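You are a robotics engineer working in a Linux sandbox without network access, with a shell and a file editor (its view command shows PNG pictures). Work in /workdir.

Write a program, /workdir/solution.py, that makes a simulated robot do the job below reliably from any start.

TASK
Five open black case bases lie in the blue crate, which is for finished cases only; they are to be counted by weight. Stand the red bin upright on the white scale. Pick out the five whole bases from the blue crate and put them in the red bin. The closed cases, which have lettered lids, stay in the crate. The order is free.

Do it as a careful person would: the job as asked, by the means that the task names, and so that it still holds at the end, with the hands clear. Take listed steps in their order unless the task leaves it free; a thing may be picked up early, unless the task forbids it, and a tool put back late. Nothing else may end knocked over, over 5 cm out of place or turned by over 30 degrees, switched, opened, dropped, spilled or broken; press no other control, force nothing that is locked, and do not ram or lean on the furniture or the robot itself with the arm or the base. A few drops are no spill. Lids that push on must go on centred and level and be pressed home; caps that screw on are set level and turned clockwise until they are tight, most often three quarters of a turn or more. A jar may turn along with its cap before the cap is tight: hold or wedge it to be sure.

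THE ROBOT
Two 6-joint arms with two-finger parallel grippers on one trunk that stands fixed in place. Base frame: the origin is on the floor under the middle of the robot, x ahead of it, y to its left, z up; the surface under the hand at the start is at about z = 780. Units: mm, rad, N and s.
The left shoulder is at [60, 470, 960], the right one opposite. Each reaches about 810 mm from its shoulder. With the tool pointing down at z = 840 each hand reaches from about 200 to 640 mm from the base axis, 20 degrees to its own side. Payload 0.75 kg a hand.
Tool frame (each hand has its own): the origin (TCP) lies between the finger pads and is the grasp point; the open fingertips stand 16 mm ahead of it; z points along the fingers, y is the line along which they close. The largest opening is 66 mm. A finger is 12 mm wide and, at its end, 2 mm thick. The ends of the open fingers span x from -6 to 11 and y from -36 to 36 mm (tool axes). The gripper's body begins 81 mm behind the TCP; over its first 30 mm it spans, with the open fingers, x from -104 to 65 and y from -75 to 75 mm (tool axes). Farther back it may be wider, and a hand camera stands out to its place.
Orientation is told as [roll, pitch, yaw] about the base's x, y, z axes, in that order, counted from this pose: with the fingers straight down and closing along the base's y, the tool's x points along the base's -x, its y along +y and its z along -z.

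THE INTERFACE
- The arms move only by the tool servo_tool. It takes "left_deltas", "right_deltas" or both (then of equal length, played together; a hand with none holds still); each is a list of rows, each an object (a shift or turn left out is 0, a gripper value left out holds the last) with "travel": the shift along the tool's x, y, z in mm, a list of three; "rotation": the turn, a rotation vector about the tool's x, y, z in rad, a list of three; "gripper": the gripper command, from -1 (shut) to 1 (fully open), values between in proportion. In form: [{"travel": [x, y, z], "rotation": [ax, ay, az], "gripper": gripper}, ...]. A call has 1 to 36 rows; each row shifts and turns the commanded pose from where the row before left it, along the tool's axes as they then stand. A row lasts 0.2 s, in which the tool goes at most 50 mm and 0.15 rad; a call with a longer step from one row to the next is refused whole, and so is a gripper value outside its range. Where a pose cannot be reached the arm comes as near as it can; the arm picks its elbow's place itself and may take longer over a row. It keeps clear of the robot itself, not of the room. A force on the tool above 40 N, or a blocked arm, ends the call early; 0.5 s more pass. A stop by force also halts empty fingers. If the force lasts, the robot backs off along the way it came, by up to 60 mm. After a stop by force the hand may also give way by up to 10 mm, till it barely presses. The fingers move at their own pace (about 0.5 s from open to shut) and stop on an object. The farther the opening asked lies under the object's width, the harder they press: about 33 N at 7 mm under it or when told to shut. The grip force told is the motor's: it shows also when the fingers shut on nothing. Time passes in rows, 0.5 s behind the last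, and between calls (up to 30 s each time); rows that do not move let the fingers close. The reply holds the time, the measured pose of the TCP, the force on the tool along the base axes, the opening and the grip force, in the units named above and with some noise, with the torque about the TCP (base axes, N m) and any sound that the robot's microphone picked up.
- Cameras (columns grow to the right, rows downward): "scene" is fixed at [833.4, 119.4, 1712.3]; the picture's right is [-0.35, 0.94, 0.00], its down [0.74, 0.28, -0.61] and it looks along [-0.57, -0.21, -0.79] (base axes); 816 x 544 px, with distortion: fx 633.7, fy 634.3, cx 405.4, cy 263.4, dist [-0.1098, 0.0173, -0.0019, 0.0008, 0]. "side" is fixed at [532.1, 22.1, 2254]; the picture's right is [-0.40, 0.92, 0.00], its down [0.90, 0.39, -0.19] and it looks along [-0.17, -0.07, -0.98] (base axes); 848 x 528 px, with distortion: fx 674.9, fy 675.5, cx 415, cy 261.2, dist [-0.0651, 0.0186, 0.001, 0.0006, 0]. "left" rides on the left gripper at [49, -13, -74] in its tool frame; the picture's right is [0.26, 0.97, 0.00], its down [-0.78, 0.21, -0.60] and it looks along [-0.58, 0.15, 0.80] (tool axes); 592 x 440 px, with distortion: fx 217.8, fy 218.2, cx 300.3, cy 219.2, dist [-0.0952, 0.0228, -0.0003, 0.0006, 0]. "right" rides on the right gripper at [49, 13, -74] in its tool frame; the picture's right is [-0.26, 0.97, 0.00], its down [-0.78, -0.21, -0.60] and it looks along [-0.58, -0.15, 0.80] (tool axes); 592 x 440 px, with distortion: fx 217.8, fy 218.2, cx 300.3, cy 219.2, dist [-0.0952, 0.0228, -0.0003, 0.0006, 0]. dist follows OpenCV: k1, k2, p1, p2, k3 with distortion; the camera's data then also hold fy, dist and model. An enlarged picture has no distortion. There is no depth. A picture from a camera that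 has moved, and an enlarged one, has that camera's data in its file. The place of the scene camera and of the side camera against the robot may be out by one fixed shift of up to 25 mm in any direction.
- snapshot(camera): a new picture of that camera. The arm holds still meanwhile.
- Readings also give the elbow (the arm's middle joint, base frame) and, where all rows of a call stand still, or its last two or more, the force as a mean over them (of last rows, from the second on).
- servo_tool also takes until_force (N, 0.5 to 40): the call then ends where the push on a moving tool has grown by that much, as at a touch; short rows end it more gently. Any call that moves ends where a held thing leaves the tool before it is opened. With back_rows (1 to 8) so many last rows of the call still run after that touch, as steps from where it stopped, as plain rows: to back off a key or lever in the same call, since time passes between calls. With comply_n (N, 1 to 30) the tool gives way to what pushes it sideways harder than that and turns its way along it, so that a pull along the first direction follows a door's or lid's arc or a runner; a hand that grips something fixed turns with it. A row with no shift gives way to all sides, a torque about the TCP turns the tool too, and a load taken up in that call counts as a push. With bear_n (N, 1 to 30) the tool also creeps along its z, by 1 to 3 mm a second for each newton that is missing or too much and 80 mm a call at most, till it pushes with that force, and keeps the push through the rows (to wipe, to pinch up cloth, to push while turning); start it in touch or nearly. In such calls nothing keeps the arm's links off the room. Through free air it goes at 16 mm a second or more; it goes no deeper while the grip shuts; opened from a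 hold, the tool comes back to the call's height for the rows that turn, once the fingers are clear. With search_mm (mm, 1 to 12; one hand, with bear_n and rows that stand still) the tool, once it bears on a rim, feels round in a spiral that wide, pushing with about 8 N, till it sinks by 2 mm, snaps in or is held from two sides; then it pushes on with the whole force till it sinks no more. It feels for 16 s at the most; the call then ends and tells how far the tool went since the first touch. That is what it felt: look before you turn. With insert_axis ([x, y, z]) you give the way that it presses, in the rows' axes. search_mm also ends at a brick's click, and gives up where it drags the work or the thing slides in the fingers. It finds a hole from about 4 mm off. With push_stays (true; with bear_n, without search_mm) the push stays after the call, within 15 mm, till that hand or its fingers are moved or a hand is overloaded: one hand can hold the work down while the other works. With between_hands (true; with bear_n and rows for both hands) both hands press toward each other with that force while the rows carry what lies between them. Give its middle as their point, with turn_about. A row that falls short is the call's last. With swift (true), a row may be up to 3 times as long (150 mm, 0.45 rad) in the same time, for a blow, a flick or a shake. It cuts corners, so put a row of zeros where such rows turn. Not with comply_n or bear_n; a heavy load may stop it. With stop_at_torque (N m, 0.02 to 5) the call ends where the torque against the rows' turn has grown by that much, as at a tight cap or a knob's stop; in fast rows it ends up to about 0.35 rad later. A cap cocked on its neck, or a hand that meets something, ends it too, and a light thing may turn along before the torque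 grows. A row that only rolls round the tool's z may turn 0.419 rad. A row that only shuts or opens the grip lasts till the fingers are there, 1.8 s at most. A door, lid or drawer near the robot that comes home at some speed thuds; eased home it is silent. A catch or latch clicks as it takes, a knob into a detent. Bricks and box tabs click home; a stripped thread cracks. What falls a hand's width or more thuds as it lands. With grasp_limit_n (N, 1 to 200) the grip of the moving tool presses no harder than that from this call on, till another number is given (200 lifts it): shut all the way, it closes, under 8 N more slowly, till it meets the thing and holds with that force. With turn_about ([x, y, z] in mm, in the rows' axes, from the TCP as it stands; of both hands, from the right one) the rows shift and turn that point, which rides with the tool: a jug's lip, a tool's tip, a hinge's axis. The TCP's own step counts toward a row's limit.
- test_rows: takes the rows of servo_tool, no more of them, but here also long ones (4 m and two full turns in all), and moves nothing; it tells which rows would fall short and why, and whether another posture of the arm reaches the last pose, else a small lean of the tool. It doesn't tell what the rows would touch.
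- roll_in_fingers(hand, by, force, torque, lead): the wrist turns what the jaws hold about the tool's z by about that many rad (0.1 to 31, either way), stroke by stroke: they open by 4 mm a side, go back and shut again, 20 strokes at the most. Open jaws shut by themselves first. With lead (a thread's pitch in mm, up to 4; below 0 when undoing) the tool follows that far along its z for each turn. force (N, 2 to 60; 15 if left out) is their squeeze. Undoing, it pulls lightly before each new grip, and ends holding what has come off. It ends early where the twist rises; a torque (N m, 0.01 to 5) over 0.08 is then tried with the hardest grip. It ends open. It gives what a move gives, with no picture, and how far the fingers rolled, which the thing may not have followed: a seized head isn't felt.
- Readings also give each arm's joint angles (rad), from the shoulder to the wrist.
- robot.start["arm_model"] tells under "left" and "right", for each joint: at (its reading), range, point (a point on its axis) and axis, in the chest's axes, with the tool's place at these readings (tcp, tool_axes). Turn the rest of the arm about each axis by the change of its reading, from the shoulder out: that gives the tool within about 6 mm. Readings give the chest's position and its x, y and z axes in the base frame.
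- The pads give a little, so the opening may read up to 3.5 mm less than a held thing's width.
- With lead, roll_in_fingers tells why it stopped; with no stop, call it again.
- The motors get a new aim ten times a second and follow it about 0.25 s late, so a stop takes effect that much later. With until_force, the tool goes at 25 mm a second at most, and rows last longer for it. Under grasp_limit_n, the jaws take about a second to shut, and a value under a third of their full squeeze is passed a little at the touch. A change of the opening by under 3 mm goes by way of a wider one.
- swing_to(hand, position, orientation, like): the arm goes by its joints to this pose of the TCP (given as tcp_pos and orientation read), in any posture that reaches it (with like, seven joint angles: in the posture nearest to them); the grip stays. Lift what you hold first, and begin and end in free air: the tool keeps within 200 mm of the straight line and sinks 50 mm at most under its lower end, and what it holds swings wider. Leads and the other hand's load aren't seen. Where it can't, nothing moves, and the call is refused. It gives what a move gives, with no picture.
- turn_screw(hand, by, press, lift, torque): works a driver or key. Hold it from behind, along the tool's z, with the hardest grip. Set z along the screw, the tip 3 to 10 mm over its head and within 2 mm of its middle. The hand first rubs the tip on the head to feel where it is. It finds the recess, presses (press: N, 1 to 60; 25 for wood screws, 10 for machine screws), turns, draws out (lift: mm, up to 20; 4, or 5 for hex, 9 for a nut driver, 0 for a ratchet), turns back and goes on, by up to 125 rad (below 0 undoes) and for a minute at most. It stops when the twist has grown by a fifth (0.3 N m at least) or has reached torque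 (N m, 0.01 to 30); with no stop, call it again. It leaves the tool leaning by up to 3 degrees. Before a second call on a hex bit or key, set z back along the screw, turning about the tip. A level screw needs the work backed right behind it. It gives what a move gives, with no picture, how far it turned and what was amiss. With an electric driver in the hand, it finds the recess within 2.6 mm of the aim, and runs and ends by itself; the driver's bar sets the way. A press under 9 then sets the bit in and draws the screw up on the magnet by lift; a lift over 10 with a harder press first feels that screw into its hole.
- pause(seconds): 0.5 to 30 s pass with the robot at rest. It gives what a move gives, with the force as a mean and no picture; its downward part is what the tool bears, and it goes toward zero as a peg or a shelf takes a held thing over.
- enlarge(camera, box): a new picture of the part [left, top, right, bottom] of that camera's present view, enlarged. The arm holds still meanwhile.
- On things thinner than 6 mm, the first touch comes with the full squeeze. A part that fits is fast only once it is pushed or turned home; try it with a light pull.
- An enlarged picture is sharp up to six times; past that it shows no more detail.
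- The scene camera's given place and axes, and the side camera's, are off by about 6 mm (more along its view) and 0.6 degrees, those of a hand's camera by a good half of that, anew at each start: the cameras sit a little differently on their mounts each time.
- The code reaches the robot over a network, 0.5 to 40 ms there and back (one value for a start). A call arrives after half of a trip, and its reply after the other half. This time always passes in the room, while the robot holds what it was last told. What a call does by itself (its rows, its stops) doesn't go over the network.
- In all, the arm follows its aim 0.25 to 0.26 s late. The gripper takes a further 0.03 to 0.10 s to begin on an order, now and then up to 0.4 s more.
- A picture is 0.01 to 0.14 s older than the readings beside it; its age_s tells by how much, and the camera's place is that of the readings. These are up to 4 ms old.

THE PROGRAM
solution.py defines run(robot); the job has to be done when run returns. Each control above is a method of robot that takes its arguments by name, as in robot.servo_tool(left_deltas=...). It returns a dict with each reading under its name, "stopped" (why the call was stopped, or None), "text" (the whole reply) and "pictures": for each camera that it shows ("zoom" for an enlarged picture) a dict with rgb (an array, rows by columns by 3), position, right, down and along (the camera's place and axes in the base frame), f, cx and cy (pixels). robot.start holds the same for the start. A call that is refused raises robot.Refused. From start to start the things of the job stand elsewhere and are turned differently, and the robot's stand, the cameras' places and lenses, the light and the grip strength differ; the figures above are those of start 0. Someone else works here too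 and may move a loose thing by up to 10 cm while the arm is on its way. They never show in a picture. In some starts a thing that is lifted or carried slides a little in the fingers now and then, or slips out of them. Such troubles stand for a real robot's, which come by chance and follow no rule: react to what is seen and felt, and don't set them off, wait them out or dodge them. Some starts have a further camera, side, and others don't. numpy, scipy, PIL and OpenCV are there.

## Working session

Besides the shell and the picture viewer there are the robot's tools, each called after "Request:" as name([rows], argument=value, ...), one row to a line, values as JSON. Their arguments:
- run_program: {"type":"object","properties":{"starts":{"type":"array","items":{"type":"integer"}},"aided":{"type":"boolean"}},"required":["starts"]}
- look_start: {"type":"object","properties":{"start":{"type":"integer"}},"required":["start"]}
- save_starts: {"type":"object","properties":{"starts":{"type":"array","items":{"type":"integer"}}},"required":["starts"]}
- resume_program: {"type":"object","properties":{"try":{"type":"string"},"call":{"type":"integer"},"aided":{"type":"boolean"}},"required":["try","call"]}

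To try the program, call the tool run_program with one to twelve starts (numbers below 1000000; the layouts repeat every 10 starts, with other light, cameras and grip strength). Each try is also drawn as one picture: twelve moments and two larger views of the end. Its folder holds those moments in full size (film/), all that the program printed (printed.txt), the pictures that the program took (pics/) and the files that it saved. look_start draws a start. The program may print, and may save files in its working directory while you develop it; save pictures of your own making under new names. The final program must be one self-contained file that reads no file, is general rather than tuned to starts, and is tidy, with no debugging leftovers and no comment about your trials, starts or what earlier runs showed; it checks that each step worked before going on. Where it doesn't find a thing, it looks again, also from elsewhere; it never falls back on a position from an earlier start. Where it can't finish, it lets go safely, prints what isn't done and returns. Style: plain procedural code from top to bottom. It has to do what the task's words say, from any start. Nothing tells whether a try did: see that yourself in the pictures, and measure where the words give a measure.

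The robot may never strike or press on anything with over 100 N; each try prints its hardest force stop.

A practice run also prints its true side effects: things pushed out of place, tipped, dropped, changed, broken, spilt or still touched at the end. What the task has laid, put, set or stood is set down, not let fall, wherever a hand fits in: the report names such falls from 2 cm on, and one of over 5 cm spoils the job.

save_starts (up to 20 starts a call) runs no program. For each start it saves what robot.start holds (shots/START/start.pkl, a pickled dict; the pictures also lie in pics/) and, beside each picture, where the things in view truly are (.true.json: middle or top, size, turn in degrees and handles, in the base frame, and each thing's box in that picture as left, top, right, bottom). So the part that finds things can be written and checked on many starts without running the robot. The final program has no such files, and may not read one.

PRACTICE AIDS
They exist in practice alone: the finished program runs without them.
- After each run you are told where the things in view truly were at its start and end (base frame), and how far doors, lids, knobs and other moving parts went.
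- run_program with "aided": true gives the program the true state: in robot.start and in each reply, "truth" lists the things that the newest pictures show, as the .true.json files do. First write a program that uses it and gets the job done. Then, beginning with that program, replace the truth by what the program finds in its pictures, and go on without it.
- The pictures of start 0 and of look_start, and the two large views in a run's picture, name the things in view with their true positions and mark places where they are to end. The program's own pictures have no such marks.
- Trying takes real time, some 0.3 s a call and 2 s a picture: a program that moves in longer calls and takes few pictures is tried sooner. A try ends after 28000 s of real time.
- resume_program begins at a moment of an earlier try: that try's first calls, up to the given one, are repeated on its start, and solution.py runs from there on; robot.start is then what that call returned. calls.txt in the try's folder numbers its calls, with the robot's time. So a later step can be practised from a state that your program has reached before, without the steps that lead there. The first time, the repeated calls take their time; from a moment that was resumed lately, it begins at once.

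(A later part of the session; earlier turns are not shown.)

```bash
cd /workdir && cat src/c_vision.py src/d_bases.py
```

```text
# ---------------------------------------------------------------- pictures

def look(camera, points=None):
    """An undistorted picture, enlarged on the points if any are given."""
    if camera in S['arms']:
        take_readings(S['robot'].pause(seconds=0.8))
    whole = {**S['robot'].start['pictures'][camera], 'camera': camera}
    size = np.array(whole['rgb'].shape[1::-1])
    low, high = np.zeros(2), size
    if points is not None:
        seen = carry(inverse(camera_pose(whole)), points)
        rays = np.c_[np.clip(seen[:, :2] / np.maximum(seen[:, 2:], 1.0), -1.5, 1.5), np.ones(len(seen))]
        lens = np.array([[whole['f'], 0, whole['cx']], [0, whole['f'], whole['cy']], [0, 0, 1]])
        pixels = cv2.projectPoints(rays, np.zeros(3), np.zeros(3), lens, np.array(whole.get('dist', [0] * 5), float))[0][:, 0]
        low = np.clip(pixels.min(0), 0, size - 80)
        high = np.clip(pixels.max(0), low + 80, size)
    reply = S['robot'].enlarge(camera=camera, box=[int(v) for v in (*low, *high)])
    return {**reply['pictures']['zoom'], 'camera': camera, 'opening': S['reply'].get(camera + '_grip_width')}


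def around(thing, margin):
    """The corners of a box round the thing."""
    points = np.concatenate([part['points'] for part in SHAPES[thing]])
    return carry(pose(thing), corners(*zip(points.min(0) - [margin, margin, 0], points.max(0) + [margin, margin, 0])))


def colour(picture, name):
    """For each pixel, how well it matches the colour of the crate, the bin or the scale, from 0 to 1."""
    rgb = cv2.GaussianBlur(picture['rgb'].astype(np.float32), (0, 0), 0.7)
    r, g, b = rgb.transpose(2, 0, 1)
    if name == 'crate':
        return np.clip((b - 0.6 * r - 0.4 * g - 4) / 42, 0, 1)
    if name == 'bin':
        return np.clip(((r - np.maximum(g, b)) / (r + 25) - 0.15) / 0.25, 0, 1)
    return np.clip((rgb.min(2) / np.percentile(rgb.min(2), 99) - 0.55) / 0.35, 0, 1)


def blueness(picture):
    """For each pixel that has the crate's hue, how deep its blue is. The bases' gloss can look bluish too, but paler."""
    r, _, b = cv2.GaussianBlur(picture['rgb'].astype(np.float32), (0, 0), 0.7).transpose(2, 0, 1)
    return (b - r) / (b + 10) * (colour(picture, 'crate') > 0.5)


def hidden(picture, name, points):
    """Which of the points, given in a thing's frame, lie outside the picture or behind something else that is known."""
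    view = view_of(picture, name)
    pixels = project(picture, view, points)
    result = (carry(view, points)[:, 2] < 30) | (pixels < 2).any(1) | (pixels > np.array(picture['rgb'].shape[1::-1]) - 3).any(1)
    others = {thing: SHAPES[thing] for thing in S['places'] if thing != name}
    if picture['camera'] in S['arms']:
        others[picture['camera']] = knuckle_shape(picture['opening']) + ([] if name in S['arms'] else finger_shape(picture['opening']))
    for other, parts in others.items():
        back = inverse(view_of(picture, other))
        padded = [{'planes': part['planes'] - [0, 0, 0, 2]} for part in parts]
        result |= first_hit(padded, back[:3, 3], carry(back @ view, points)) < 0.96
    return result


def outline(picture, name):
    """Points on the outline of a thing or of a hand's fingers, and the outward direction at each."""
    eye = inverse(view_of(picture, name))[:3, 3]
    parts = finger_shape(picture['opening']) if name in S['arms'] else SHAPES[name]
    found = []
    for part in parts:
        facing = part['planes'] @ [*eye, 1] > 0
        rim = part['edges'][facing[part['edges'][:, 2]] != facing[part['edges'][:, 3]]]
        points, ways = along_edges(part, rim, 0.7 if name in S['arms'] else 4.0)
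        out = np.cross(ways, points - eye)
        out *= (np.sign(((points - part['points'].mean(0)) * out).sum(1)) / np.linalg.norm(out, axis=1))[:, None]
        keep = np.isinf(first_hit(parts, eye, points + 0.5 * out)) & ((points[:, 2] > -8) | (name not in S['arms']))
        found.append(np.c_[points, ways, out][keep])
    return np.split(np.concatenate(found), 3, axis=1)


def rim_points():
    """Points along the middle of a base's rim, and the rim's direction at each."""
    ends = np.c_[np.array([[1, 1], [-1, 1], [-1, -1], [1, -1]]) * RIM, np.full(4, BASE_HEIGHT)]
    return along_edges({'points': ends}, np.array([[0, 1], [1, 2], [2, 3], [3, 0]]), 2.0)


def rim_line(picture, name):
    """Points on the upper edges of the wall faces that a picture shows of a base, and the direction away from the face."""
    points, ways = rim_points()
    sight = points - inverse(view_of(picture, name))[:3, 3]
    across = np.cross(ways, [0, 0, 1])
    slant = (across * sight).sum(1) / np.linalg.norm(sight, axis=1)
    away = across * np.sign(slant)[:, None]
    keep = abs(slant) > 0.05
    return (points - 0.7 * away)[keep], ways[keep], away[keep]


def brightness(picture, blend=np.mean):
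    if blend.__name__ not in picture:
        picture[blend.__name__] = np.log(cv2.GaussianBlur(blend(np.float32(picture['rgb']), axis=2), (0, 0), 0.7) + 10)
    return picture[blend.__name__]


def find_marks(picture, name, reach):
    """Look across each edge of the thing, up to reach mm to both sides, for where the picture shows that edge."""
    points, ways, out = (rim_line if name == 'base' else outline)(picture, name)
    keep = ~hidden(picture, name, points)
    points, ways, out = points[keep], ways[keep], out[keep]
    view = view_of(picture, name)
    pixels = project(picture, view, points)
    normals = (project(picture, view, points + 0.1 * ways) - pixels) @ [[0, 1], [-1, 0]]
    normals *= (np.sign(((project(picture, view, points + 0.1 * out) - pixels) * normals).sum(1))
                / (np.linalg.norm(normals, axis=1) + 1e-9))[:, None]
    per_mm = picture['f'] / carry(view, points)[:, 2]
    radius = np.clip(reach * per_mm, 3, 60)[:, None]
    steps = np.arange(64, -64.1, -0.5)
    steps = steps[abs(steps) <= radius.max(initial=3) + 4]
    samples = (pixels[:, None] + steps[:, None] * normals[:, None]).T[::-1]
    if name == 'base' or name in S['arms']:
        profile = map_coordinates(brightness(picture, np.mean if name == 'base' else np.max), samples, order=1, mode='nearest').T
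        strength = (profile[:, 3:-9] - profile[:, 9:-3]) * 1.5
    else:
        profile = map_coordinates(colour(picture, name), samples, order=1, mode='nearest').T
        profile = np.maximum.accumulate(profile * (abs(steps) <= radius + 4), axis=1)
        strength = (profile[:, 12:] - profile[:, :-12]) * 0.5 + (profile[:, 8:-4] - profile[:, 4:-8]) * 0.5
    steps = steps[6:-6]
    strength = np.clip(strength, 0, 1.5) * (abs(steps) <= radius)
    best = (strength * (1 - 0.3 * abs(steps) / radius)).argmax(1)
    peak = strength[np.arange(len(best)), best]
    weights = np.clip(strength - 0.5 * peak[:, None], 0, None) * (abs(steps - steps[best, None]) < 3)
    offsets = (weights * steps).sum(1) / (weights.sum(1) + 1e-9)
    good = peak > 0.35
    noise = np.hypot(1.5, per_mm * {'left': 0.2, 'right': 0.2, 'base': 1.0}.get(name, 4.0))
    return {'picture': picture, 'name': name, 'points': points[good], 'pixels': (pixels + offsets[:, None] * normals)[good], 'normals': normals[good],
            'noise': noise[good], 'close': (good & (abs(offsets) < np.maximum(1.5, 1.5 * per_mm))).sum(), 'count': len(points),
            'radius': np.median(radius) if len(radius) else 3}


def observe(pictures, reaches, need=0.5):
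    """Fit things to pictures, each thing searched for up to so many mm from where it is supposed to be.

    A thing counts only if enough of its edges are found. The names of those that count are returned."""
    prior = {'errors': S['errors'].copy(), 'covariance': S['covariance'].copy()}
    for shrink in (1, 0.7, 0.4, 0.2, 0.1, 0.05):
        marks = [find_marks(picture, name, max(reach * shrink, min(reach, 2))) for name, reach in reaches.items() for picture in pictures]
        if sum(len(mark['points']) for mark in marks) > 10:
            fit_marks(marks, prior)
    seen = {}
    for name, reach in reaches.items():
        close, count = edges_found(pictures, name)
        if close > max(20, need * count):
            seen[name] = reach
    if len(seen) == len(reaches):
        return list(seen)
    S.update(prior)
    return observe(pictures, seen, need) if seen else []


def edges_found(pictures, name):
    """How many of a thing's edge points the pictures show in their places, and how many they should show."""
    return np.sum([(mark['close'], mark['count']) for mark in (find_marks(picture, name, 2) for picture in pictures)], axis=0)


def from_above(picture, image, z, low, high, cell):
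    """The image as it lies on the level plane at height z, between two corners; rows run along y, columns along x."""
    lens = np.array([[picture['f'], 0, picture['cx']], [0, picture['f'], picture['cy']], [0, 0, 1]])
    plane = np.array([[cell, 0, low[0]], [0, cell, low[1]], [0, 0, z], [0, 0, 1]])
    size = tuple(int(v) for v in (np.array(high) - low) / cell)
    return cv2.warpPerspective(np.float32(image), lens @ inverse(camera_pose(picture))[:3] @ plane, size,
                               flags=cv2.INTER_LINEAR | cv2.WARP_INVERSE_MAP)


def covered(picture, names):
    """The pixels that these known things, and the fingers in a hand's picture, may cover."""
    mask = np.zeros(picture['rgb'].shape[:2], np.uint8)
    shapes = {name: SHAPES[name] for name in names if name in S['places']}
    if picture['camera'] in S['arms']:
        shapes[picture['camera']] = finger_shape(picture['opening']) + knuckle_shape(picture['opening'])
    for name, parts in shapes.items():
        for part in parts:
            pixels = np.clip(project(picture, view_of(picture, name), part['points']), -20000, 20000)
            cv2.fillConvexPoly(mask, cv2.convexHull(np.int32(pixels)), 1)
    return mask > 0


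def search(picture, thing, z, centre, half):
    """The upright pose near the centre in which the thing's shape best covers its colour, and a score of up to 1."""
    cell, size = 4.0, 150
    match = colour(picture, thing)
    evidence = np.where(match > 0.5, 1.0, np.where(picture['rgb'].max(2) < 50, 0.0, -1.0))
    evidence[covered(picture, ['crate'] if thing != 'crate' else []) & (match <= 0.5)] = 0
    level = z + max(part['points'][:, 2].max() for part in SHAPES[thing]) * 0.6
    low = np.array(centre) - half - size * cell / 2
    evidence = from_above(picture, evidence, level, low, 2 * np.array(centre) - low, cell)
    eye = camera_pose(picture)[:3, 3]
    best = (0.0, flat(*centre, z, 0))
    for _ in range(3):
        spot = best[1][:2, 3]
        tries = []
        for yaw in np.arange(0, 2 * np.pi if thing == 'bin' else np.pi, np.pi / 24):
            template = np.zeros((size, size), np.float32)
            for part in SHAPES[thing]:
                rays = carry(flat(*spot, z, yaw), part['points']) - eye
                shadow = (eye + rays * (level - eye[2]) / rays[:, 2:])[:, :2]
                cv2.fillConvexPoly(template, cv2.convexHull(np.int32((shadow - spot) / cell + size / 2 + 0.5)), 1)
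            wider = cv2.dilate(template, np.ones((11, 11)))
            scores = cv2.matchTemplate(evidence, 2 * template - wider, cv2.TM_CCORR)
            _, score, _, where = cv2.minMaxLoc(scores)
            tries.append((score / wider.sum(), flat(*(low + (np.array(where) + size / 2) * cell), z, yaw)))
        best = max(tries, key=lambda one: one[0])
    return best[1], best[0]


def lettering(pictures):
    """How much fine pattern the supposed base's middle shows in all pictures: a lid has letters, a base mere reflections."""
    xs, ys = np.arange(-42, 42.1, 0.75), np.arange(-21, 21.1, 0.75)
    grid = corners(xs, ys, (20,))
    amounts = []
    for picture in pictures:
        if hidden(picture, 'base', grid).mean() < 0.05:
            pixels = project(picture, view_of(picture, 'base'), grid)
            patch = map_coordinates(brightness(picture), pixels.T[::-1], order=1, mode='nearest').reshape(len(xs), len(ys))
            amounts.append(np.percentile(abs(cv2.Sobel(cv2.GaussianBlur(patch, (0, 0), 1), -1, 1, 1))[4:-4, 4:-4], 80))
    return min(amounts, default=np.inf)


def fit_base(pictures, T, reach, tilt, holder=None):
    """Fit a base that lies near T. Tells its pose, how well its rim shows and how much lettering it has; or None."""
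    saved = {'errors': S['errors'].copy(), 'covariance': S['covariance'].copy(), 'places': dict(S['places'])}
    suppose('base', T, reach, 0.1, reach, tilt, holder)
    found = None
    if observe(pictures, {'base': reach}, 0.6):
        close, count = edges_found(pictures, 'base')
        found = {'pose': pose('base'), 'lettering': lettering(pictures), 'score': (close - 2 * (count - close)) / len(rim_points()[0])}
    S.update(saved)
    return found


def rim_guesses(pictures, levels, centre, half, count):
    """The level poses near the centre whose rims lie best on edges that turn brighter away from the cameras."""
    cell, size = 1.5, 104
    low = np.array(centre) - half - size * cell / 2
    points, ways = rim_points()
    guesses = []
    for z in levels:
        views, blues = [], []
        for picture in pictures:
            plan, blue, seen = [from_above(picture, image, z + BASE_HEIGHT, low, 2 * np.array(centre) - low, cell / 2)
                                for image in (brightness(picture), blueness(picture), ~covered(picture, []))]
            seen = cv2.erode(seen, np.ones((5, 5))) > 0.99
            sight = np.float32(low + np.indices(plan.shape)[::-1].transpose(1, 2, 0) * cell / 2 - camera_pose(picture)[:2, 3])
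            views.append((cv2.Sobel(plan, -1, 1, 0) * seen, cv2.Sobel(plan, -1, 0, 1) * seen, sight[..., 0].copy(), sight[..., 1].copy()))
            blues.append(np.float32(blue[::2, ::2] > S['blue'] - 0.26))
        scores, yaws = [], np.arange(-np.pi / 2, np.pi / 2, np.pi / 60)
        for yaw in yaws:
            T = flat(0, 0, 0, yaw)
            cells = np.int32(carry(T, points)[:, 1::-1] / cell + size / 2 + 0.5)
            inside = cv2.fillConvexPoly(np.zeros((size, size), np.float32), cv2.convexHull(cells[:, ::-1].copy()), 1)
            score = -2 * cv2.matchTemplate(sum(blues), inside / inside.sum(), cv2.TM_CCORR)
            for axis in (0, 1):
                x, y = T[:2, axis].tolist()
                steps = [(dx * x + dy * y) * np.sign(sx * x + sy * y) - abs(dx * y - dy * x) for dx, dy, sx, sy in views]
                evidence = sum(cv2.dilate(np.clip(step - 0.2, 0, 1), np.ones((3, 3))) for step in steps)
                template = np.zeros((size, size), np.float32)
                template[tuple(cells[ways[:, axis] == 0].T)] = 1 / len(points)
                score += cv2.matchTemplate(cv2.GaussianBlur(evidence, (0, 0), 1.2)[::2, ::2].copy(), template, cv2.TM_CCORR)
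            scores.append(score)
        best = np.max(scores, axis=0)
        for row, column in np.argwhere((best == cv2.dilate(best, np.ones((11, 11)))) & (best > 0.2)):
            yaw = yaws[np.argmax([score[row, column] for score in scores])]
            guesses.append((best[row, column], flat(*(low + (np.array([column, row]) + size / 2) * cell), z, yaw)))
    guesses.sort(key=lambda guess: -guess[0])
    return [T for _, T in guesses[:count]]


def overlap(T, other):
    """The share of a base's outline that lies within another's, seen from above."""
    points = carry(inverse(other) @ T, rim_points()[0] * [0.9, 0.85, 1])
    return (abs(points[:, :2]) < RIM).all(1).mean()


def find_bases(pictures, levels, centre, half, count):
    """The bases and lids that lie on top near the centre, the clearest first."""
    fits, found = [], []
    for T, x in itertools.product(rim_guesses(pictures, levels, centre, np.array(half), count), (0, -6, 6)):
        if not any(fit['score'] > 0.95 and overlap(T, fit['pose']) > 0.5 for fit in fits):
            fit = fit_base(pictures, T @ frame((x, 0, 0)), 5, 0.06)
            fits += [fit] if fit and fit['score'] > 0.3 else []
    for fit in sorted(fits, key=lambda fit: -fit['score']):
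        if all(overlap(fit['pose'], other['pose']) < 0.15 for other in found):
            found.append(fit)
    return found
```

```bash
cd /workdir && cat src/e_moves.py src/f_plan.py
```

```text
# ---------------------------------------------------------------- moving

def tool_pose(position, yaw, lean=(0, 0)):
    """The fingers point down, turned by yaw, with the hand's top leaning toward +x and +y by the two angles."""
    T = frame(position, (-lean[1], lean[0], 0)) @ flat(0, 0, 0, yaw)
    T[:3, :3] = T[:3, :3] @ DOWN
    return T


def shifted(T, shift):
    return frame(shift) @ T


def stretch(hand, T):
    """The way from the shoulder to the wrist when the tool is at T."""
    return T[..., :3, 3] - 200 * T[..., :3, 2] - S['arms'][hand]['points'][1]


def tool_values(hand, T):
    """Position, yaw and lean of a tool pose, with the yaw counted within the range of the wrist's roll; and that roll."""
    lean = -T[:2, 2] / np.sinc(np.arccos(np.clip(-T[2, 2], -1, 1)) / np.pi)
    heading = np.arctan2(*stretch(hand, T)[1::-1])
    roll = wrap(-turn_of(inverse(tool_pose(T[:3, 3], 0, lean)) @ T)[2] - heading)
    return np.r_[T[:3, 3], heading + roll, lean], roll


def within_reach(hand, T, ahead=0.0):
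    """The pose, leaning toward the shoulder as far as the arm needs to reach it, about a point so far ahead of the TCP."""
    pivot = carry(T, (0, 0, ahead))
    for _ in range(60):
        way = stretch(hand, T)
        if np.linalg.norm(way) < REACH:
            break
        axis = np.cross(way, T[:3, 2])
        T = frame(pivot, -0.01 * axis / np.linalg.norm(axis)) @ shifted(T, -pivot)
    return T


def posture_for(hand, T, arm):
    """The readings at which the tool is truly at T, from those of a posture nearby."""
    for _ in range(4):
        true = turn_joints(arm, joint_errors(hand, arm, S['errors']))
        miss = np.r_[T[:3, 3] - true['tool'][:3, 3], 200 * turn_of(T @ inverse(true['tool']))]
        slopes = np.c_[np.cross(true['axes'], true['tool'][:3, 3] - true['points']), 200 * true['axes']]
        step = np.linalg.solve(slopes @ slopes.T + 50 * np.eye(6), slopes @ miss)
        step[2] = max(step[2], 0.28 - arm['angles'][2])
        arm = turn_joints(arm, step)
    return arm


def rows_between(arm, following):
    """The fewest rows that lead from one posture to a nearby one."""
    whole = inverse(arm['tool']) @ following['tool']
    count = int(max(np.linalg.norm(whole[:3, 3]) / 45, np.linalg.norm(turn_of(whole)) / 0.14)) + 1
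    poses = [frame(share * whole[:3, 3], share * turn_of(whole)) for share in np.linspace(0, 1, count + 1)]
    steps = [inverse(T) @ after for T, after in zip(poses, poses[1:])]
    return [{'travel': step[:3, 3].tolist(), 'rotation': turn_of(step).tolist()} for step in steps]


def servo(hand, rows, **limits):
    """Play the rows. False tells of a stop near the end of the reach, where mere friction can read as a large force."""
    for first in range(0, len(rows), 36):
        take_readings(S['robot'].servo_tool(**{hand + '_deltas': rows[first:first + 36]}, **limits))
        stopped = S['reply']['stopped']
        if stopped and 'force' in stopped and S['arms'][hand]['angles'][2] < 1.15:
            return False
        if stopped:
            raise Trouble(f'the {hand} arm {stopped}')
    return True


def glide(hand, T, step, pivot, **limits):
    """One go at a move. Friction makes each joint trail its command as if it had play, so the command leads by that much."""
    ends = np.array([tool_values(hand, end)[0] for end in (pose(hand), T)])
    ends[:, :3] = carry(pose(hand), pivot), carry(T, pivot)
    change = ends[1] - ends[0]
    count = int((np.linalg.norm(change[:3]) + (250 + np.linalg.norm(pivot)) * np.linalg.norm(change[3:])) / step) + 1
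    arm, lead, rows = S['arms'][hand], S['play'].pop(hand, np.zeros(6)), []
    for values in np.linspace(*ends, count + 1)[1:]:
        following = posture_for(hand, tool_pose(values[:3], values[3], values[4:]) @ frame(np.negative(pivot)), arm)
        next_lead = np.clip(lead + 10 * (following['angles'] - arm['angles']), -PLAY, PLAY)
        rows += rows_between(turn_joints(arm, lead), turn_joints(following, next_lead))
        arm, lead = following, next_lead
    if not servo(hand, rows, **limits):
        return False
    S['play'][hand] = np.clip(lead + arm['angles'] - S['arms'][hand]['angles'], -PLAY, PLAY)
    return True


def move(hand, T, step=30.0, pivot=(0, 0, 0), **limits):
    """Move the tool to T by so many mm a row; the pivot, a point in the tool frame, goes straight."""
    if not any(glide(hand, T, step / slower, pivot, **limits) for slower in (1, 2, 3, 4)):
        raise Trouble(f'the {hand} arm is stopped again and again')


def off_by(hand, T):
    """How far the tool is from T, with a turn counted 80 mm out."""
    delta = inverse(T) @ pose(hand)
    return np.hypot(np.linalg.norm(delta[:3, 3]), 80 * np.linalg.norm(turn_of(delta)))


def settle(hand, T, step=12.0, tolerance=1.8, slack=0.0, **options):
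    """Move to T, then take up what the soft joints leave over; it may end lower by the slack."""
    for _ in range(4):
        move(hand, T, step, **options)
        drop = np.clip(T[2, 3] - pose(hand)[2, 3], 0, slack)
        T, slack = shifted(T, (0, 0, -drop)), slack - drop
        if off_by(hand, T) < tolerance:
            return
    if off_by(hand, T) > 8:
        raise Trouble(f'the {hand} hand does not get to its place')


def set_opening(hand, opening):
    if not any(servo(hand, [{'gripper': opening / 33 - 1}] * 4) for _ in range(3)):
        raise Trouble(f'the {hand} fingers are stopped again and again')


def rise(hand, z):
    """Go straight up to the height z if the tool is lower."""
    if pose(hand)[2, 3] < z - 5:
        move(hand, within_reach(hand, shifted(pose(hand), (0, 0, z - pose(hand)[2, 3]))), 20)


def aim(hand, target, distance, yaw, lean=(0, 0)):
    """Point the fingers at the target from so far away, going there above all things."""
    T = within_reach(hand, tool_pose(target, yaw, lean) @ frame((0, 0, -distance)), distance)
    rise(hand, SAFE)
    if T[2, 3] < SAFE:
        move(hand, within_reach(hand, shifted(T, (0, 0, SAFE - T[2, 3]))))
    move(hand, T)


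def park(hand):
    """Take the hand out of the way and out of the cameras' sight of the work."""
    aim(hand, (230, np.copysign(330, S['arms'][hand]['points'][1, 1]), TABLE + 320), 0, 0)


# ---------------------------------------------------------------- choosing grasps and ways into the bin

def edge_cloud(parts):
    return np.concatenate([np.r_[part['points'], along_edges(part, part['edges'], 8.0)[0]] for part in parts])


FINGER = np.r_[corners((-2.2, 7.8), (0, 2), (16,)), corners((-30, 36), (7, 42), (-81,))] + [0, PINCH_OPENING / 2, 0]
FINGER_CLOUD = edge_cloud([solid(FINGER), solid(FINGER * [1, -1, 1])])
BODY_CLOUD = edge_cloud([
    solid(corners((-28, 28), (-75, 75), (-81, -115))),
    solid(corners((-104,), (-21, 21), (-96, -135)), corners((-63,), (-21, 21), (-113, -135))),
    solid(corners((-63, -28), (-21, 21), (-113, -135))),
    solid(corners((28, 65), (-27, 3), (-70, -105))),
    solid(corners((-32, 32), (-32, 32), (-115, -200)))])
BASE_CLOUD = edge_cloud(SHAPES['base'])
BASE_ENDS = [solid(corners((sign * 37, sign * 60), (-36, 36), (0, BASE_HEIGHT))) for sign in (1, -1)]
BIN_WALLS = ([solid(corners((sign * 66, sign * 100), (-117, 117), (0,)), corners((sign * 72, sign * 100), (-117, 117), (BIN_TOP,)))
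              for sign in (1, -1)]
             + [solid(corners((sign * 61, sign * 100), (-120, -110), (0, BIN_TOP))) for sign in (1, -1)]
             + [solid(corners((-75, 75), (-135, -108), (0,)), corners((-75, 75), (-135, -113), (70,))),
                solid(corners((-75, 75), (108, 140), (0, BIN_TOP)))])
CRATE_WALLS = ([solid(corners((sign * 138, sign * 152), (-201, 201), (0, CRATE_TOP))) for sign in (1, -1)]
               + [solid(corners((-152, 152), (sign * 188, sign * 201), (0, CRATE_TOP))) for sign in (1, -1)])


def crowding(T, cloud, obstacles, wanted):
    """A cost that grows as the cloud, placed at T, comes nearer to the obstacles than is wanted."""
    least = min([wanted] + [gaps(parts, carry(inverse(place) @ T, cloud)).min() for place, parts in obstacles])
    return 10 * (1 - least / wanted) ** 2


def straining(T):
    """A cost that grows as the left arm nears the end of its reach or of its wrist's roll."""
    beyond = np.linalg.norm(stretch('left', T)) - REACH
    return (max(0.0, beyond + 7) / 12) ** 2 + (max(0.0, beyond - 8) / 5) ** 2 + 200 * max(0.0, abs(tool_values('left', T)[1]) - 2.85)


def pinch(side, offset, lean):
    """A tool pose in a base's frame. The fingers straddle the base's -y wall, offset along it and leaning in its plane.

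    With side 1 the base extends along the tool's +y, with side -1 along its -y."""
    T = tool_pose((0, -RIM[1], 0), 0 if side > 0 else np.pi, (-side * lean, 0))
    return shifted(T, (side * offset, 0, PINCH_HEIGHT) - (carry(T, FINGERTIP) - T[:3, 3]))


def pose_over(goal, grasp, height):
    """The best tool pose that holds the base so high over its goal, and its cost; the base is tilted only as far as needed."""
    obstacles = [(pose('bin'), BIN_WALLS), (pose('crate'), CRATE_WALLS)]
    hand_cloud = np.r_[FINGER_CLOUD, BODY_CLOUD]

    def poses(values):
        base = frame(goal[:3, 3], np.r_[values[:2] / 100, 0]) @ shifted(goal, -goal[:3, 3])
        lowest = carry(base, SHAPES['base'][0]['points'])[:, 2].min()
        base = shifted(base, (*values[2:], goal[2, 3] + height - lowest))
        return base, base @ grasp

    def cost(values):
        base, tool = poses(values)
        freedom = 1 + height / 15
        return (crowding(tool, hand_cloud, obstacles, 10) + crowding(base, BASE_CLOUD, obstacles, min(4 + height / 25, 10)) + straining(tool)
                + (values ** 2 @ [1 / 30, 1 / 60, 1 / 3, 1 / 3]) / freedom ** 2)

    best = minimize(cost, np.zeros(4), method='Nelder-Mead',
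                    options={'initial_simplex': np.r_[np.zeros((1, 4)), np.diag([-8, -8, 3, -3])], 'xatol': 0.5, 'fatol': 0.02, 'maxfev': 160})
    return poses(best.x)[1], best.fun


def turned_for(goal, grasp):
    """The goal or the goal turned half round, whichever keeps the hand's long side away from the crate."""
    options = [goal, goal @ flat(0, 0, 0, np.pi)]
    return max(options, key=lambda option: (option @ grasp)[:2, 0] @ (pose('crate') - goal)[:2, 3])


def neighbours(base, bases, lids):
    """The things that reach higher than the base's underside, as obstacles. The lids' places are less sure."""
    return [(flat(*T[:3, 3], yaw_of(T)), [solid(corners((-63 - margin, 63 + margin), (-41 - margin, 41 + margin), (-60, BASE_HEIGHT)))])
            for things, margin in ((bases, 0), (lids, 5)) for T in things if T is not base and T[2, 3] > base[2, 3] - 12]


def way_clear(base, obstacles):
    """The small level shift that gives a base the most room to rise between the crate's walls and the obstacles."""
    def cost(shift):
        T = shifted(base, shift)
        return 8 * crowding(T, BASE_CLOUD, [(pose('crate'), CRATE_WALLS)], 3.2) + crowding(T, BASE_CLOUD, obstacles, 7) + shift @ shift / 100
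    return min(corners(range(-4, 5), range(-4, 5, 2), (0,)), key=cost)


def choose_grasp(bases, lids, goal):
    """The base to take next, that base as turned so that its -y wall is the one to pinch, and the grasp."""
    options = []
    for side, offset, lean in itertools.product((1, -1), (-24, -12, 0, 12, 20, 27), (0, 0.14, 0.26, 0.38)):
        grasp = pinch(side, offset, lean)
        own = crowding(grasp, FINGER_CLOUD, [(np.eye(4), BASE_ENDS)], 5) + (offset / 40) ** 2 + lean
        picks = []
        for base, turn in itertools.product(bases, (0, np.pi)):
            others = [(other, SHAPES['base']) for other in bases + lids if other is not base]
            obstacles = [(pose('crate'), CRATE_WALLS)] + others + [(shifted(T, (0, 0, -20)), parts) for T, parts in others]
            T = base @ flat(0, 0, 0, turn)
            buried = any(other[2, 3] > T[2, 3] + 12 and gaps(parts, carry(inverse(other) @ shifted(T, (0, 0, 24)), BASE_CLOUD)).min() < -4
                         for other, parts in others)
            failures = sum(np.linalg.norm((T - other)[:3, 3]) < 20 and (T @ grasp)[:3, 1] @ way > 0.8 for other, way in S['failed'])
            picks.append((crowding(T @ grasp, BODY_CLOUD, obstacles, 12) + crowding(T @ grasp, FINGER_CLOUD, obstacles, 8)
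                          + straining(T @ grasp) + 20 * buried + 12 * failures, T, base))
        cost, T, base = min(picks, key=lambda pick: pick[0])
        options.append((own + cost, T, base, grasp))
    best = (np.inf,)
    for cost, T, base, grasp in sorted(options, key=lambda option: option[0]):
        for height in (0, 40, 90):
            if cost < best[0]:
                cost += pose_over(turned_for(goal, grasp), grasp, height)[1] * (1 if height == 0 else 0.5)
        if cost < best[0]:
            best = (cost, base, T, grasp)
    return best[1:]
```

```bash
cd /workdir && cat src/g_task.py; cat dbg.py
```

```text
# ---------------------------------------------------------------- finding things

def fixed_cameras():
    return [camera for camera in ('scene', 'side') if camera in S['robot'].start['pictures']]


def over_scale(T):
    return (abs(carry(inverse(pose('scale')), T[:3, 3])[:2]) < (85, 110)).all()


def loosen(thing, shift, holder=None):
    """Allow that the thing, held by that hand or else standing, has shifted by about so much since it was last seen."""
    T = pose(thing)
    if holder:
        suppose(thing, T, shift, shift / 40, shift, 0.08, holder)
    else:
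        suppose(thing, flat(*T[:2, 3], TABLE + SCALE_TOP * (thing == 'bin' and over_scale(T)), yaw_of(T)), shift, shift / 80)


def confirm(thing, reach):
    """Whether a fixed camera shows the thing within so many mm of where it is supposed to be."""
    return any([observe([look(camera, around(thing, 50))], {thing: reach}, 0.4) for camera in fixed_cameras()])


def find_in(picture, thing, centre, half):
    """Search one picture for a thing that stands upright on the table, or for the bin on the scale."""
    S['places'].pop(thing, None)
    T, score = search(picture, thing, TABLE, centre, np.array(half))
    if thing == 'bin' and over_scale(T):
        T, score = search(picture, thing, TABLE + SCALE_TOP, T[:2, 3], np.array([40, 40]))
    suppose(thing, T, 30, 0.1)
    if score > 0.1 and observe([picture], {thing: 15}, 0.4):
        return True
    del S['places'][thing]
    return False


def find(thing):
    """Find a thing anywhere on the table: with the fixed cameras, else with a hand's camera from above."""
    for camera in fixed_cameras():
        if find_in(look(camera), thing, (400, 0), (220, 620)):
            return
    for hand, y in (('right', -350), ('right', -100), ('left', 200)):
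        aim(hand, (380, y, TABLE), 380, 0)
        found = find_in(look(hand), thing, (400, y), (220, 250))
        park(hand)
        if found:
            return
    raise Trouble(f'the {thing} is not found')


def locate(thing):
    """See that a standing thing is still in its place, or else find it."""
    if thing in S['places']:
        loosen(thing, 4)
    if thing not in S['places'] or not confirm(thing, 12):
        find(thing)


def sight(hand, reach, things=('crate', 'scale', 'bin')):
    """Correct the estimate by a picture of the hand's camera."""
    return observe([look(hand)], {thing: reach for thing in things if thing in S['places']})


def sight_fingers(hand):
    """Learn from the open fingertips how the hand's camera sits on the hand."""
    return observe([look(hand, carry(pose(hand), corners((-22, 22), (-48, 48), (8,))))], {hand: 8}, 0.8)


def survey_scale():
    """Look at the scale with both hands' cameras, and tell its ends apart by the dark tare button."""
    for opening, offset in ((54, (20, 110, 0)), (30, (0, 90, 0))):
        set_opening('left', opening)
        aim('left', pose('scale')[:3, 3] + offset, 280, -np.pi / 2)
        sight('left', 45)
        sight_fingers('left')
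    park('left')
    aim('right', pose('scale')[:3, 3] - (20, 60, 0), 320, np.pi / 2)
    sight('right', 45)
    sight_fingers('right')
    aim('right', pose('scale')[:3, 3] - (0, 60, 0), 300, 0)
    picture = look('right')
    if 'scale' not in observe([picture], {'crate': 25, 'scale': 25, 'bin': 25}):
        find('scale')
    sight_fingers('right')
    spot = TARE + corners(range(-9, 10, 3), range(-9, 10, 3), (0,))
    shades = []
    for points in (spot, spot * [-1, -1, 1]):
        pixels = project(picture, view_of(picture, 'scale'), points[~hidden(picture, 'scale', points)])
        shades.append(map_coordinates(colour(picture, 'scale'), pixels.T[::-1], order=1).sum() + len(points) - len(pixels))
    if shades[1] < shades[0]:
        suppose('scale', pose('scale') @ flat(0, 0, 0, np.pi), 1.5, 0.005)


def survey_crate(lean, distance):
    """The poses of the open bases and of the closed cases that show in the crate, from four views."""
    set_opening('left', 66)
    views = []
    for x, side, yaw in ((-60, -1, 0), (60, 1, 0), (60, -1, np.pi), (-60, 1, np.pi)):
        middle = pose('crate')[:3, 3] + (0, 0, CRATE_FLOOR + BASE_HEIGHT)
        aim('left', middle + (x, 0, 0), distance, yaw, (0, side * lean))
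        whole = look('left')
        if not observe([whole], {'crate': 30}):
            raise Trouble('the crate is not where it was')
        blues = blueness(whole)
        S['blue'] = np.median(blues[blues > 0])
        views.append((whole, look('left', middle + corners((x - 85, x + 85), (-180, 180), (0,))), S['reply']))
    pictures = []
    for whole, enlarged, readings in views:
        take_readings(readings)
        observe([whole], {'crate': 6})
        pictures.append(kept(enlarged))
    found = find_bases(pictures, TABLE + CRATE_FLOOR + np.array([0, 23, 42]), middle[:2], (110, 160), 20)
    found = [one for one in found if (abs(carry(inverse(pose('crate')), one['pose'][:3, 3])[:2]) < (115, 165)).all()]
    return [[one['pose'] for one in found if (one['lettering'] > LETTERED) == lid] for lid in (False, True)]


# ---------------------------------------------------------------- the bin

def bin_goal():
    """On the pan, beside the crate, its low front toward the robot, and as much nearer as the left arm needs."""
    pan = carry(pose('scale'), PAN)
    distance = np.linalg.norm((pan - S['arms']['left']['points'][1])[:2])
    yaw = wrap(2 * yaw_of(pose('scale'))) / 2 - np.pi / 2
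    gap = -carry(inverse(pose('crate')), pan)[1] - 200 - 75
    return flat(*pan, yaw) @ frame((-np.clip(gap - 13, -6, 6), -np.clip(0.4 * (distance - 600), 0, 25), 0))


def bin_on_scale(leeway):
    T = inverse(bin_goal()) @ pose('bin')
    return (np.array([abs(T[0, 3]) / 7, abs(T[1, 3]) / 12, abs(T[2, 3]) / 8, abs(yaw_of(T)) / 0.05, tilt_of(T) / 0.05]) < leeway).all()


def bin_grasp():
    """The tool's pose in the bin's frame: on the side wall that ends up away from the crate, within the wrist's range."""
    options = [tool_pose((71, 8, BIN_TOP - 16), yaw) for yaw in (np.pi / 2, -np.pi / 2)]

    def cost(grasp):
        rolls = np.array([tool_values('right', T @ grasp)[1] for T in (pose('bin'), bin_goal())])
        return abs(rolls[1] - rolls[0]) + 20 * max(0, abs(rolls).max() - 2.6)
    return min(options, key=cost)


def grip_bin():
    """Find the bin from close by and pinch its wall."""
    set_opening('right', 66)
    aim('right', pose('bin')[:3, 3], 340, tool_values('right', pose('bin') @ bin_grasp())[0][3])
    if not find_in(look('right'), 'bin', pose('bin')[:2, 3], (130, 130)):
        raise Trouble('the bin does not show under the hand')
    grasp = bin_grasp()
    aim('right', (pose('bin') @ grasp)[:3, 3], 110, tool_values('right', pose('bin') @ grasp)[0][3])
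    sight('right', 10)
    settle('right', shifted(pose('bin') @ grasp, (0, 0, 48)), 20, 3)
    loosen('bin', 3)
    if not sight('right', 10, ['bin']) and not confirm('bin', 8):
        raise Trouble('the bin has been moved')
    set_opening('right', 40)
    settle('right', pose('bin') @ grasp, 8, 2.5, until_force=25)
    set_opening('right', 0)
    loosen('bin', 4, 'right')


def carry_bin(T, step):
    """Bring the held bin to T, and see that it is still in the hand."""
    held = inverse(pose('right')) @ pose('bin')
    settle('right', T @ inverse(held), step, 4, pivot=held[:3, 3])
    take_readings(S['robot'].pause(seconds=0.5))
    loosen('bin', 3, 'right')
    if not confirm('bin', 14):
        raise Trouble('the bin is not in the hand')


def stand_bin():
    """Carry the bin onto the scale, just above the table, turning it where there is room."""
    grip_bin()
    goal = bin_goal()
    height = goal[2, 3] + 20
    start = pose('bin')
    carry_bin(flat(*start[:2, 3], height, yaw_of(start)), 10)
    if abs(wrap(yaw_of(start) - yaw_of(goal))) > 0.3:
        room = (max(345, goal[0, 3] + 30), goal[1, 3] - 210, height)
        carry_bin(flat(*room, yaw_of(start)), 18)
        carry_bin(flat(*room, yaw_of(goal)), 30)
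    carry_bin(bin_goal() @ frame((25, 0, 20)), 18)
    carry_bin(bin_goal() @ frame((0, 0, 12)), 10)
    held = inverse(pose('right')) @ pose('bin')
    settle('right', bin_goal() @ frame((0, 0, 8)) @ inverse(held), 6)
    move('right', bin_goal() @ frame((0, 0, -3)) @ inverse(held), 4)


def let_go_of_bin():
    """Set the bin down if it is still held, open the fingers and go up."""
    if S['places'].get('bin', (None,))[0]:
        loosen('bin', 8)
    set_opening('right', 30)
    rise('right', SAFE)


def place_bin(leeway):
    """Stand the bin on the scale, unless it stands there."""
    for _ in range(5):
        try:
            locate('bin')
            if bin_on_scale(leeway):
                return
            stand_bin()
        except (Trouble, S['robot'].Refused) as trouble:
            print('Looking again, since', trouble)
        let_go_of_bin()
        park('right')
    raise Trouble('the bin does not stand on the scale')


# ---------------------------------------------------------------- the bases

def look_at_base(T):
    return look('left', carry(T, corners((-85, 85), (-65, 65), (20,))))


def on_pile(height):
    """The pose of a base that lies across the bin, so high above its floor."""
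    return pose('bin') @ flat(0, STACK, BIN_FLOOR + height, 0)


def look_into_bin():
    """Measure the bin, and how high the pile in it really is."""
    count = round(S['pile'] / BASE_HEIGHT)
    set_opening('left', 66)
    aim('left', carry(pose('bin'), (0, -75, 40)), 190 + 10 * count, yaw_of(pose('bin')) + np.pi / 2)
    loosen('bin', 4)
    if 'bin' not in sight('left', 12, ('crate', 'bin')) or not bin_on_scale(1.5):
        raise Trouble('the bin is not where it was')
    top = on_pile(max(count - 1, 0) * BASE_HEIGHT)
    picture = look_at_base(top)
    found = fit_base([picture], top, 7, 0.06) if count else None
    if found and found['score'] > 0.6 and abs(found['pose'][2, 3] - top[2, 3]) < 9 and tilt_of(found['pose']) < 0.08:
        return count * BASE_HEIGHT
    floor = on_pile(0)[2, 3]
    found = find_bases([picture], floor + BASE_HEIGHT * np.arange(count + 1), top[:2, 3], (50, 50), 6)
    return max([0] + [carry(one['pose'], rim_points()[0])[:, 2].max() - floor for one in found if overlap(one['pose'], top)])


def grip_base(base, grasp, obstacles):
    """Find the base from close by, pinch its wall and lift it clear of its neighbours."""
    set_opening('left', 66)
    T = tool_pose(base[:3, 3], tool_values('left', base @ grasp)[0][3]) @ frame((-10, 10, 0))
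    aim('left', T[:3, 3], SAFE - T[2, 3], tool_values('left', T)[0][3])
    sight('left', 8, ['crate'])
    found = find_bases([look_at_base(base)], base[2, 3] + np.array([-6, 0, 6]), base[:2, 3], (15, 15), 5)
    if not found or abs(found[0]['pose'][2, 3] - base[2, 3]) > 12 or abs(found[0]['pose'][:3, 0] @ base[:3, 0]) < 0.97:
        raise Trouble('the base is not where it was')
    T = found[0]['pose']
    suppose('base', T @ flat(0, 0, 0, np.pi * (T[:3, 0] @ base[:3, 0] < 0)), 1.5, 0.015, 2.5, 0.015)
    set_opening('left', PINCH_OPENING)
    T = pose('base') @ grasp
    move('left', within_reach('left', shifted(T, (0, 0, SAFE - T[2, 3]))), 20)
    move('left', within_reach('left', shifted(T, (0, 0, 80))), 15)
    settle('left', shifted(T, (0, 0, 32)), 10, 3, 4)
    if not observe([look('left')], {'base': 5}, 0.6):
        raise Trouble('the base has been moved')
    settle('left', shifted(pose('base') @ grasp, (0, 0, 21)), 6, 3, 4)
    move('left', pose('base') @ grasp, 5)
    if pose('left')[2, 3] > (pose('base') @ grasp)[2, 3] + 8:
        raise Trouble('the fingers do not go down beside the wall')
    settle('left', pose('base') @ grasp, 6, 2.5, 2)
    S['taken from'] = shifted(pose('left') @ inverse(grasp), way_clear(pose('base'), obstacles))
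    set_opening('left', 0)
    suppose('base', pose('left') @ inverse(grasp), 1, 0.015, 1, 0.02, 'left')
    move('left', shifted(S['taken from'] @ grasp, (0, 0, 2)), 2)
    move('left', shifted(S['taken from'] @ grasp, (0, 0, 55)), 8)
    check_hold(look('left'), LEAST_DEPTH)


def check_hold(picture, least_depth=-np.inf):
    """See that the base is in the fingers, and how far it has slid there. Returns the tool's pose in the base's frame."""
    unsettle('base', (2, 0, 2, 0, 0.03, 0))
    tries = [(0, S['errors'], S['covariance'])]
    for sunk in (0, 4, 8, 12):
        S['errors'], S['covariance'] = tries[0][1].copy(), tries[0][2].copy()
        S['errors'][S['slots']['base'][2]] -= sunk
        if observe([picture], {'base': 3}, 0.7):
            tries.append((np.divide(*edges_found([picture], 'base')) - sunk / 150, S['errors'], S['covariance']))
    seen, S['errors'], S['covariance'] = max(tries, key=lambda one: one[0])
    if not seen and S['reply']['left_grip_width'] < HELD_WIDTH:
        raise Trouble('the base is not in the hand')
    grasp = inverse(pose('base')) @ pose('left')
    if BASE_HEIGHT - carry(grasp, FINGERTIP)[2] < least_depth:
        raise Trouble('the base has slid to the fingertips')
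    return grasp


def bring_base():
    """Carry the held base over the crate to the bin, and set it down on the pile."""
    inward = 0.2 * (pose('crate') - pose('base'))[:3, 3] * (1, 1, 0)
    move('left', within_reach('left', shifted(pose('left'), inward + (0, 0, TABLE + CRATE_TOP + 32 - pose('base')[2, 3]))), 15)
    grasp = check_hold(look('left'), LEAST_DEPTH)
    goal = turned_for(on_pile(S['pile']), grasp)
    top = TABLE + CRATE_TOP + 22 - goal[2, 3]
    over_bin = pose_over(goal, grasp, top)[0]
    move('left', shifted(over_bin, (0, 170, 10)), 25)
    move('left', over_bin, 20)
    picture = look('left')
    grasp = check_hold(picture)
    if not observe([picture], {'bin': 5}, 0.4) and not confirm('bin', 6):
        raise Trouble('the bin has been moved')
    way = []
    for gap in (top, *[gap for gap in (110, 70, 35, 14, 0) if gap < top - 15]):
        way.append(pose_over(turned_for(on_pile(S['pile']), grasp), grasp, gap)[0])
        settle('left', way[-1], 8, 3, 8 if gap else 3)
        if gap == 35:
            grasp = check_hold(look('left'))
    release_base()
    for T in way[-3::-1]:
        move('left', T, 12)


def release_base():
    """Open the fingers a little, and count a base that has gone into the bin."""
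    if S['places'].get('base', (None,))[0] and (abs(carry(inverse(pose('bin')), pose('base')[:3, 3]))[:2] < (50, 100)).all():
        S['brought'] += 1
        S['pile'] += BASE_HEIGHT
    S['places'].pop('base', None)
    set_opening('left', PINCH_OPENING)


def put_back():
    """Set the held base down where it was taken."""
    for height in (TABLE + CRATE_TOP + 32 - S['taken from'][2, 3], 55):
        if pose('base')[2, 3] > S['taken from'][2, 3] + 70 or overlap(pose('base'), S['taken from']) == 0:
            rise('left', pose('left')[2, 3] + S['taken from'][2, 3] + height - pose('base')[2, 3])
            move('left', within_reach('left', shifted(S['taken from'] @ inverse(pose('base')) @ pose('left'), (0, 0, height))), 20)
    picture = look('left')
    observe([picture], {'crate': 6})
    grasp = check_hold(picture)
    settle('left', shifted(S['taken from'] @ grasp, (0, 0, 30)), 8, 2, 4)
    move('left', shifted(S['taken from'] @ grasp, (0, 0, 2)), 5)


def let_go_of_base():
    """Take the left hand up, empty. A base that it holds is put back, unless it is as good as on the pile."""
    if S['places'].get('base', (None,))[0] and S['reply']['left_grip_width'] > HELD_WIDTH:
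        if np.linalg.norm((pose('base') - on_pile(S['pile']))[:3, 3]) > 30:
            put_back()
    release_base()
    rise('left', SAFE)


def fill_bin():
    """Move bases until five are piled up in the bin or the crate shows no more. Tells how many are in the bin."""
    bases, upset = [], False
    for _ in range(16):
        try:
            if upset:
                let_go_of_base()
                park('left')
                locate('crate')
                place_bin(1.5)
                bases, upset = [], False
            S['pile'] = look_into_bin()
            if min(round(S['pile'] / BASE_HEIGHT), S['brought']) >= 5:
                break
            for lean, distance in ((0.15, 290), (-0.15, 240)):
                if not bases:
                    bases, lids = survey_crate(lean, distance)
            if not bases:
                break
            base, T, grasp = choose_grasp(bases, lids, on_pile(S['pile']))
            S['failed'].append((T, (T @ grasp)[:3, 1]))
            grip_base(T, grasp, neighbours(base, bases, lids))
            S['failed'].pop()
            bring_base()
            bases = [other for other in bases if other is not base]
            if base[2, 3] > TABLE + CRATE_FLOOR + 12:
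                lids.append(shifted(base, (0, 0, -BASE_HEIGHT)))
        except (Trouble, S['robot'].Refused) as trouble:
            print('Looking again, since', trouble)
            upset = True
    return max(round(S['pile'] / BASE_HEIGHT), S['brought'])


def run(robot):
    begin(robot)
    missing = 'the bin does not stand on the scale, and no base is in it'
    try:
        park('left')
        park('right')
        for thing in ('crate', 'scale', 'bin'):
            find(thing)
        survey_scale()
        place_bin(1)
        count = fill_bin()
        missing = 'the bin is not seen to stand on the scale at the end'
        let_go_of_base()
        park('left')
        place_bin(2.5)
        missing = None if count >= 5 else f'only {count} of the five bases are known to be in the bin'
    except (Trouble, robot.Refused) as trouble:
        print('Giving up, since', trouble)
        for hand, let_go in (('left', let_go_of_base), ('right', let_go_of_bin)):
            try:
                let_go()
                park(hand)
            except (Trouble, robot.Refused) as trouble:
                print(f'The {hand} hand is not clear, since', trouble)
    print(f'Not done: {missing}.' if missing else 'Done: the bin stands on the scale with the five bases in it.')


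# ---- practice logging
import pickle, traceback, inspect
np.set_printoptions(precision=1, suppress=True, linewidth=200)
G = {'n': 0, 'depth': 0, 'truth': []}
def v6(T): return np.r_[T[:3, 3], np.degrees(turn_of(T))]
def who(): return '<'.join(f.function for f in inspect.stack()[2:6] if not f.function.startswith(('_', 'w_', '<')))[:40]
LOG = open('log.txt', 'w')
def log(*a): print('%4.0f' % S['reply']['clock'], *a, file=LOG, flush=True)
_print = print
def print(*a, **k):
    if not k: log('PRINT', *a); _print('%.0f' % S['reply']['clock'], *a)
    else: _print(*a, **k)
def wrapf(name):
    def deco(f):
        old = globals()[name]; globals()[name] = lambda *a, **k: f(old, *a, **k)
    return deco
def annotate(pic, names, extra=()):
    im = (255 * (pic['rgb'][..., ::-1] / 255.) ** 0.7).astype(np.uint8).copy()
    for n in names:
        P = (rim_line if n == 'base' else outline)(pic, n)[0]; h = hidden(pic, n, P)
        for u, hh in zip(project(pic, view_of(pic, n), P), h):
            if abs(u).max() < 5000: cv2.circle(im, (int(round(u[0])), int(round(u[1]))), 1, (0, 128, 255) if hh else (0, 255, 0), -1)
    for T in extra:
        for u in project(pic, inverse(camera_pose(pic)) @ T, rim_points()[0]):
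            if abs(u).max() < 5000: cv2.circle(im, (int(round(u[0])), int(round(u[1]))), 1, (255, 0, 255), -1)
    cv2.putText(im, str(pic['n']), (5, 20), 0, .7, (0, 255, 255), 2)
    cv2.imwrite('o%03d.jpg' % pic['n'], im)
@wrapf('look')
def w_look(old, *a, **k):
    p = old(*a, **k); G['n'] += 1; p['n'] = G['n']
    st = {k: v for k, v in S.items() if k not in ('robot', 'reply')}; st['reply'] = {k: v for k, v in S['reply'].items() if k not in ('pictures',)}
    pickle.dump((p, st, G['truth']), open('p%03d.pkl' % p['n'], 'wb')); return p
@wrapf('observe')
def w_observe(old, pics, reaches, *a, **k):
    if G['depth']: return old(pics, reaches, *a, **k)
    pic = pics[0]; c = pic['camera']; rel = lambda n: view_of(pic, n) if c not in S['arms'] or n == c else inverse(pose(c)) @ pose(n)
    before = {n: rel(n) for n in reaches}; G['depth'] += 1
    r = old(pics, reaches, *a, **k); G['depth'] -= 1
    o = ''
    for n in reaches:
        m = find_marks(pic, n, 2)
        o += f" | {n}{'' if n in r else ' NO'} {m['close']}/{m['count']}"
        if n in r: o += f" d{v6(inverse(before[n]) @ rel(n))}" if n != c else f" mount {S['errors'][S['slots'][c][-6:-3]]}"
        if n in r and n in ('bin', 'base'): o += f" at{vt(pose(n))}" + terr(n, pose(n))
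    log('pic', pic['n'], c, who(), o); annotate(pic, reaches); return r
def vt(T): return np.r_[T[:3, 3], np.degrees([yaw_of(T), tilt_of(T)])]
def terr(n, T):
    tr = G['truth']; cr = [t for t in tr if 'crate' in t['name']]
    if cr: G['crate'] = np.array(cr[0]['centre']) - (0, 0, 85)
    c = [t for t in tr if t['name'] == {'bin': 'parts bin', 'base': 'case base'}[n]]
    if not c or 'crate' not in G or 'crate' not in S['places']: return ''
    mid = carry(inverse(pose('crate')) @ T, (0, 0, 62 if n == 'bin' else 11)) + G['crate']
    t = min(c, key=lambda t: np.linalg.norm(mid - t['centre']))
    return f" TE{mid - t['centre']} t{t.get('tilt')}"
@wrapf('fit_base')
def w_fit(old, pics, T, *a, **k):
    G['depth'] += 1; r = old(pics, T, *a, **k); G['depth'] -= 1
    if 'find_bases' not in who(): log('pic', pics[0]['n'], 'fit_base', who(), r and f"{vt(r['pose'])} {r['score']:.2f} {terr('base', r['pose'])}"); annotate(pics[0], [], [r['pose'] if r else T])
    return r
@wrapf('find_bases')
def w_find(old, pics, *a):
    r = old(pics, *a); log('pics', [p['n'] for p in pics], 'find_bases', who(), len(r))
    for f in r: log('   found', 'lid' if f['lettering'] > LETTERED else 'base', vt(inverse(pose('crate')) @ f['pose']), '%.2f' % f['score'], 'p%.0f' % (1000 * f['lettering']), terr('base', f['pose']))
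    for p in pics: annotate(p, [], [f['pose'] for f in r])
    return r
@wrapf('move')
def w_move(old, hand, T, *a, **k):
    d0 = np.linalg.norm((pose(hand) - T)[:3, 3])
    try: old(hand, T, *a, **k)
    finally:
        e = v6(pose(hand) @ inverse(T)); e[:3] = (pose(hand) - T)[:3, 3]
        log('mv', hand[0], who(), T[:3, 3].round(), 'd%.0f' % d0, 'err', e, 'F', np.round(S['reply'][hand + '_contact_force']), 'q3 %.2f' % S['arms'][hand]['angles'][2])
@wrapf('set_opening')
def w_open(old, hand, w):
    old(hand, w); log('open', hand, w, S['reply'][hand + '_grip_width'], S['reply'][hand + '_grasp_force'])
@wrapf('take_readings')
def w_read(old, r):
    old(r)
    if r.get('stopped'): print('STOP', r['stopped'])
    if 'heard' in r.get('text', '') or 'sound' in r.get('text', ''): log('SOUND', [l for l in r['text'].split('\n') if 'sound' in l or 'heard' in l])
@wrapf('check_hold')
def w_hold(old, pic, *a):
    G['depth'] += 1
    try: return old(pic, *a)
    finally:
        G['depth'] -= 1; annotate(pic, ['base'])
        log('pic', pic['n'], 'HOLD', who(), 'depth %.1f' % (22 - carry(inverse(pose('base')) @ pose('left'), FINGERTIP)[2]), edges_found([pic], 'base'), terr('base', pose('base')))
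@wrapf('way_clear')
def w_clear(old, *a):
    r = old(*a); log('clear', r); return r
@wrapf('pose_over')
def w_over(old, goal, grasp, h):
    r = old(goal, grasp, h)
    if 'choose' not in who(): log('over %.0f cost %.1f' % (h, r[1]), 'base', vt(inverse(pose('bin')) @ r[0] @ inverse(grasp)), 'L%.0f' % np.linalg.norm(stretch('left', r[0])))
    return r
@wrapf('choose_grasp')
def w_choose(old, *a):
    r = old(*a); log('CHOOSE', v6(inverse(pose('crate')) @ r[1]), 'grasp', carry(r[2], (2.8, 0, 16)), np.degrees(tool_values('left', r[2])[0][3:])); return r
class Spy:
    def __init__(self, robot): self.r = robot; self.calls = [('start', {}, {k: v for k, v in robot.start.items() if k != 'pictures'})]
    def __getattr__(self, n):
        f = getattr(self.r, n)
        if n in ('start', 'Refused'): return f
        def g(**k):
            r = f(**k); self.calls.append((n, k, {k: v for k, v in r.items() if k != 'pictures'}))
            if r.get('truth'): G['truth'] = r['truth']
            return r
        return g
@wrapf('run')
def w_run(old, robot):
    spy = Spy(robot)
    try: old(spy)
    except Exception: print(traceback.format_exc()[-900:])
    pickle.dump(spy.calls, open('calls.pkl', 'wb'))
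```

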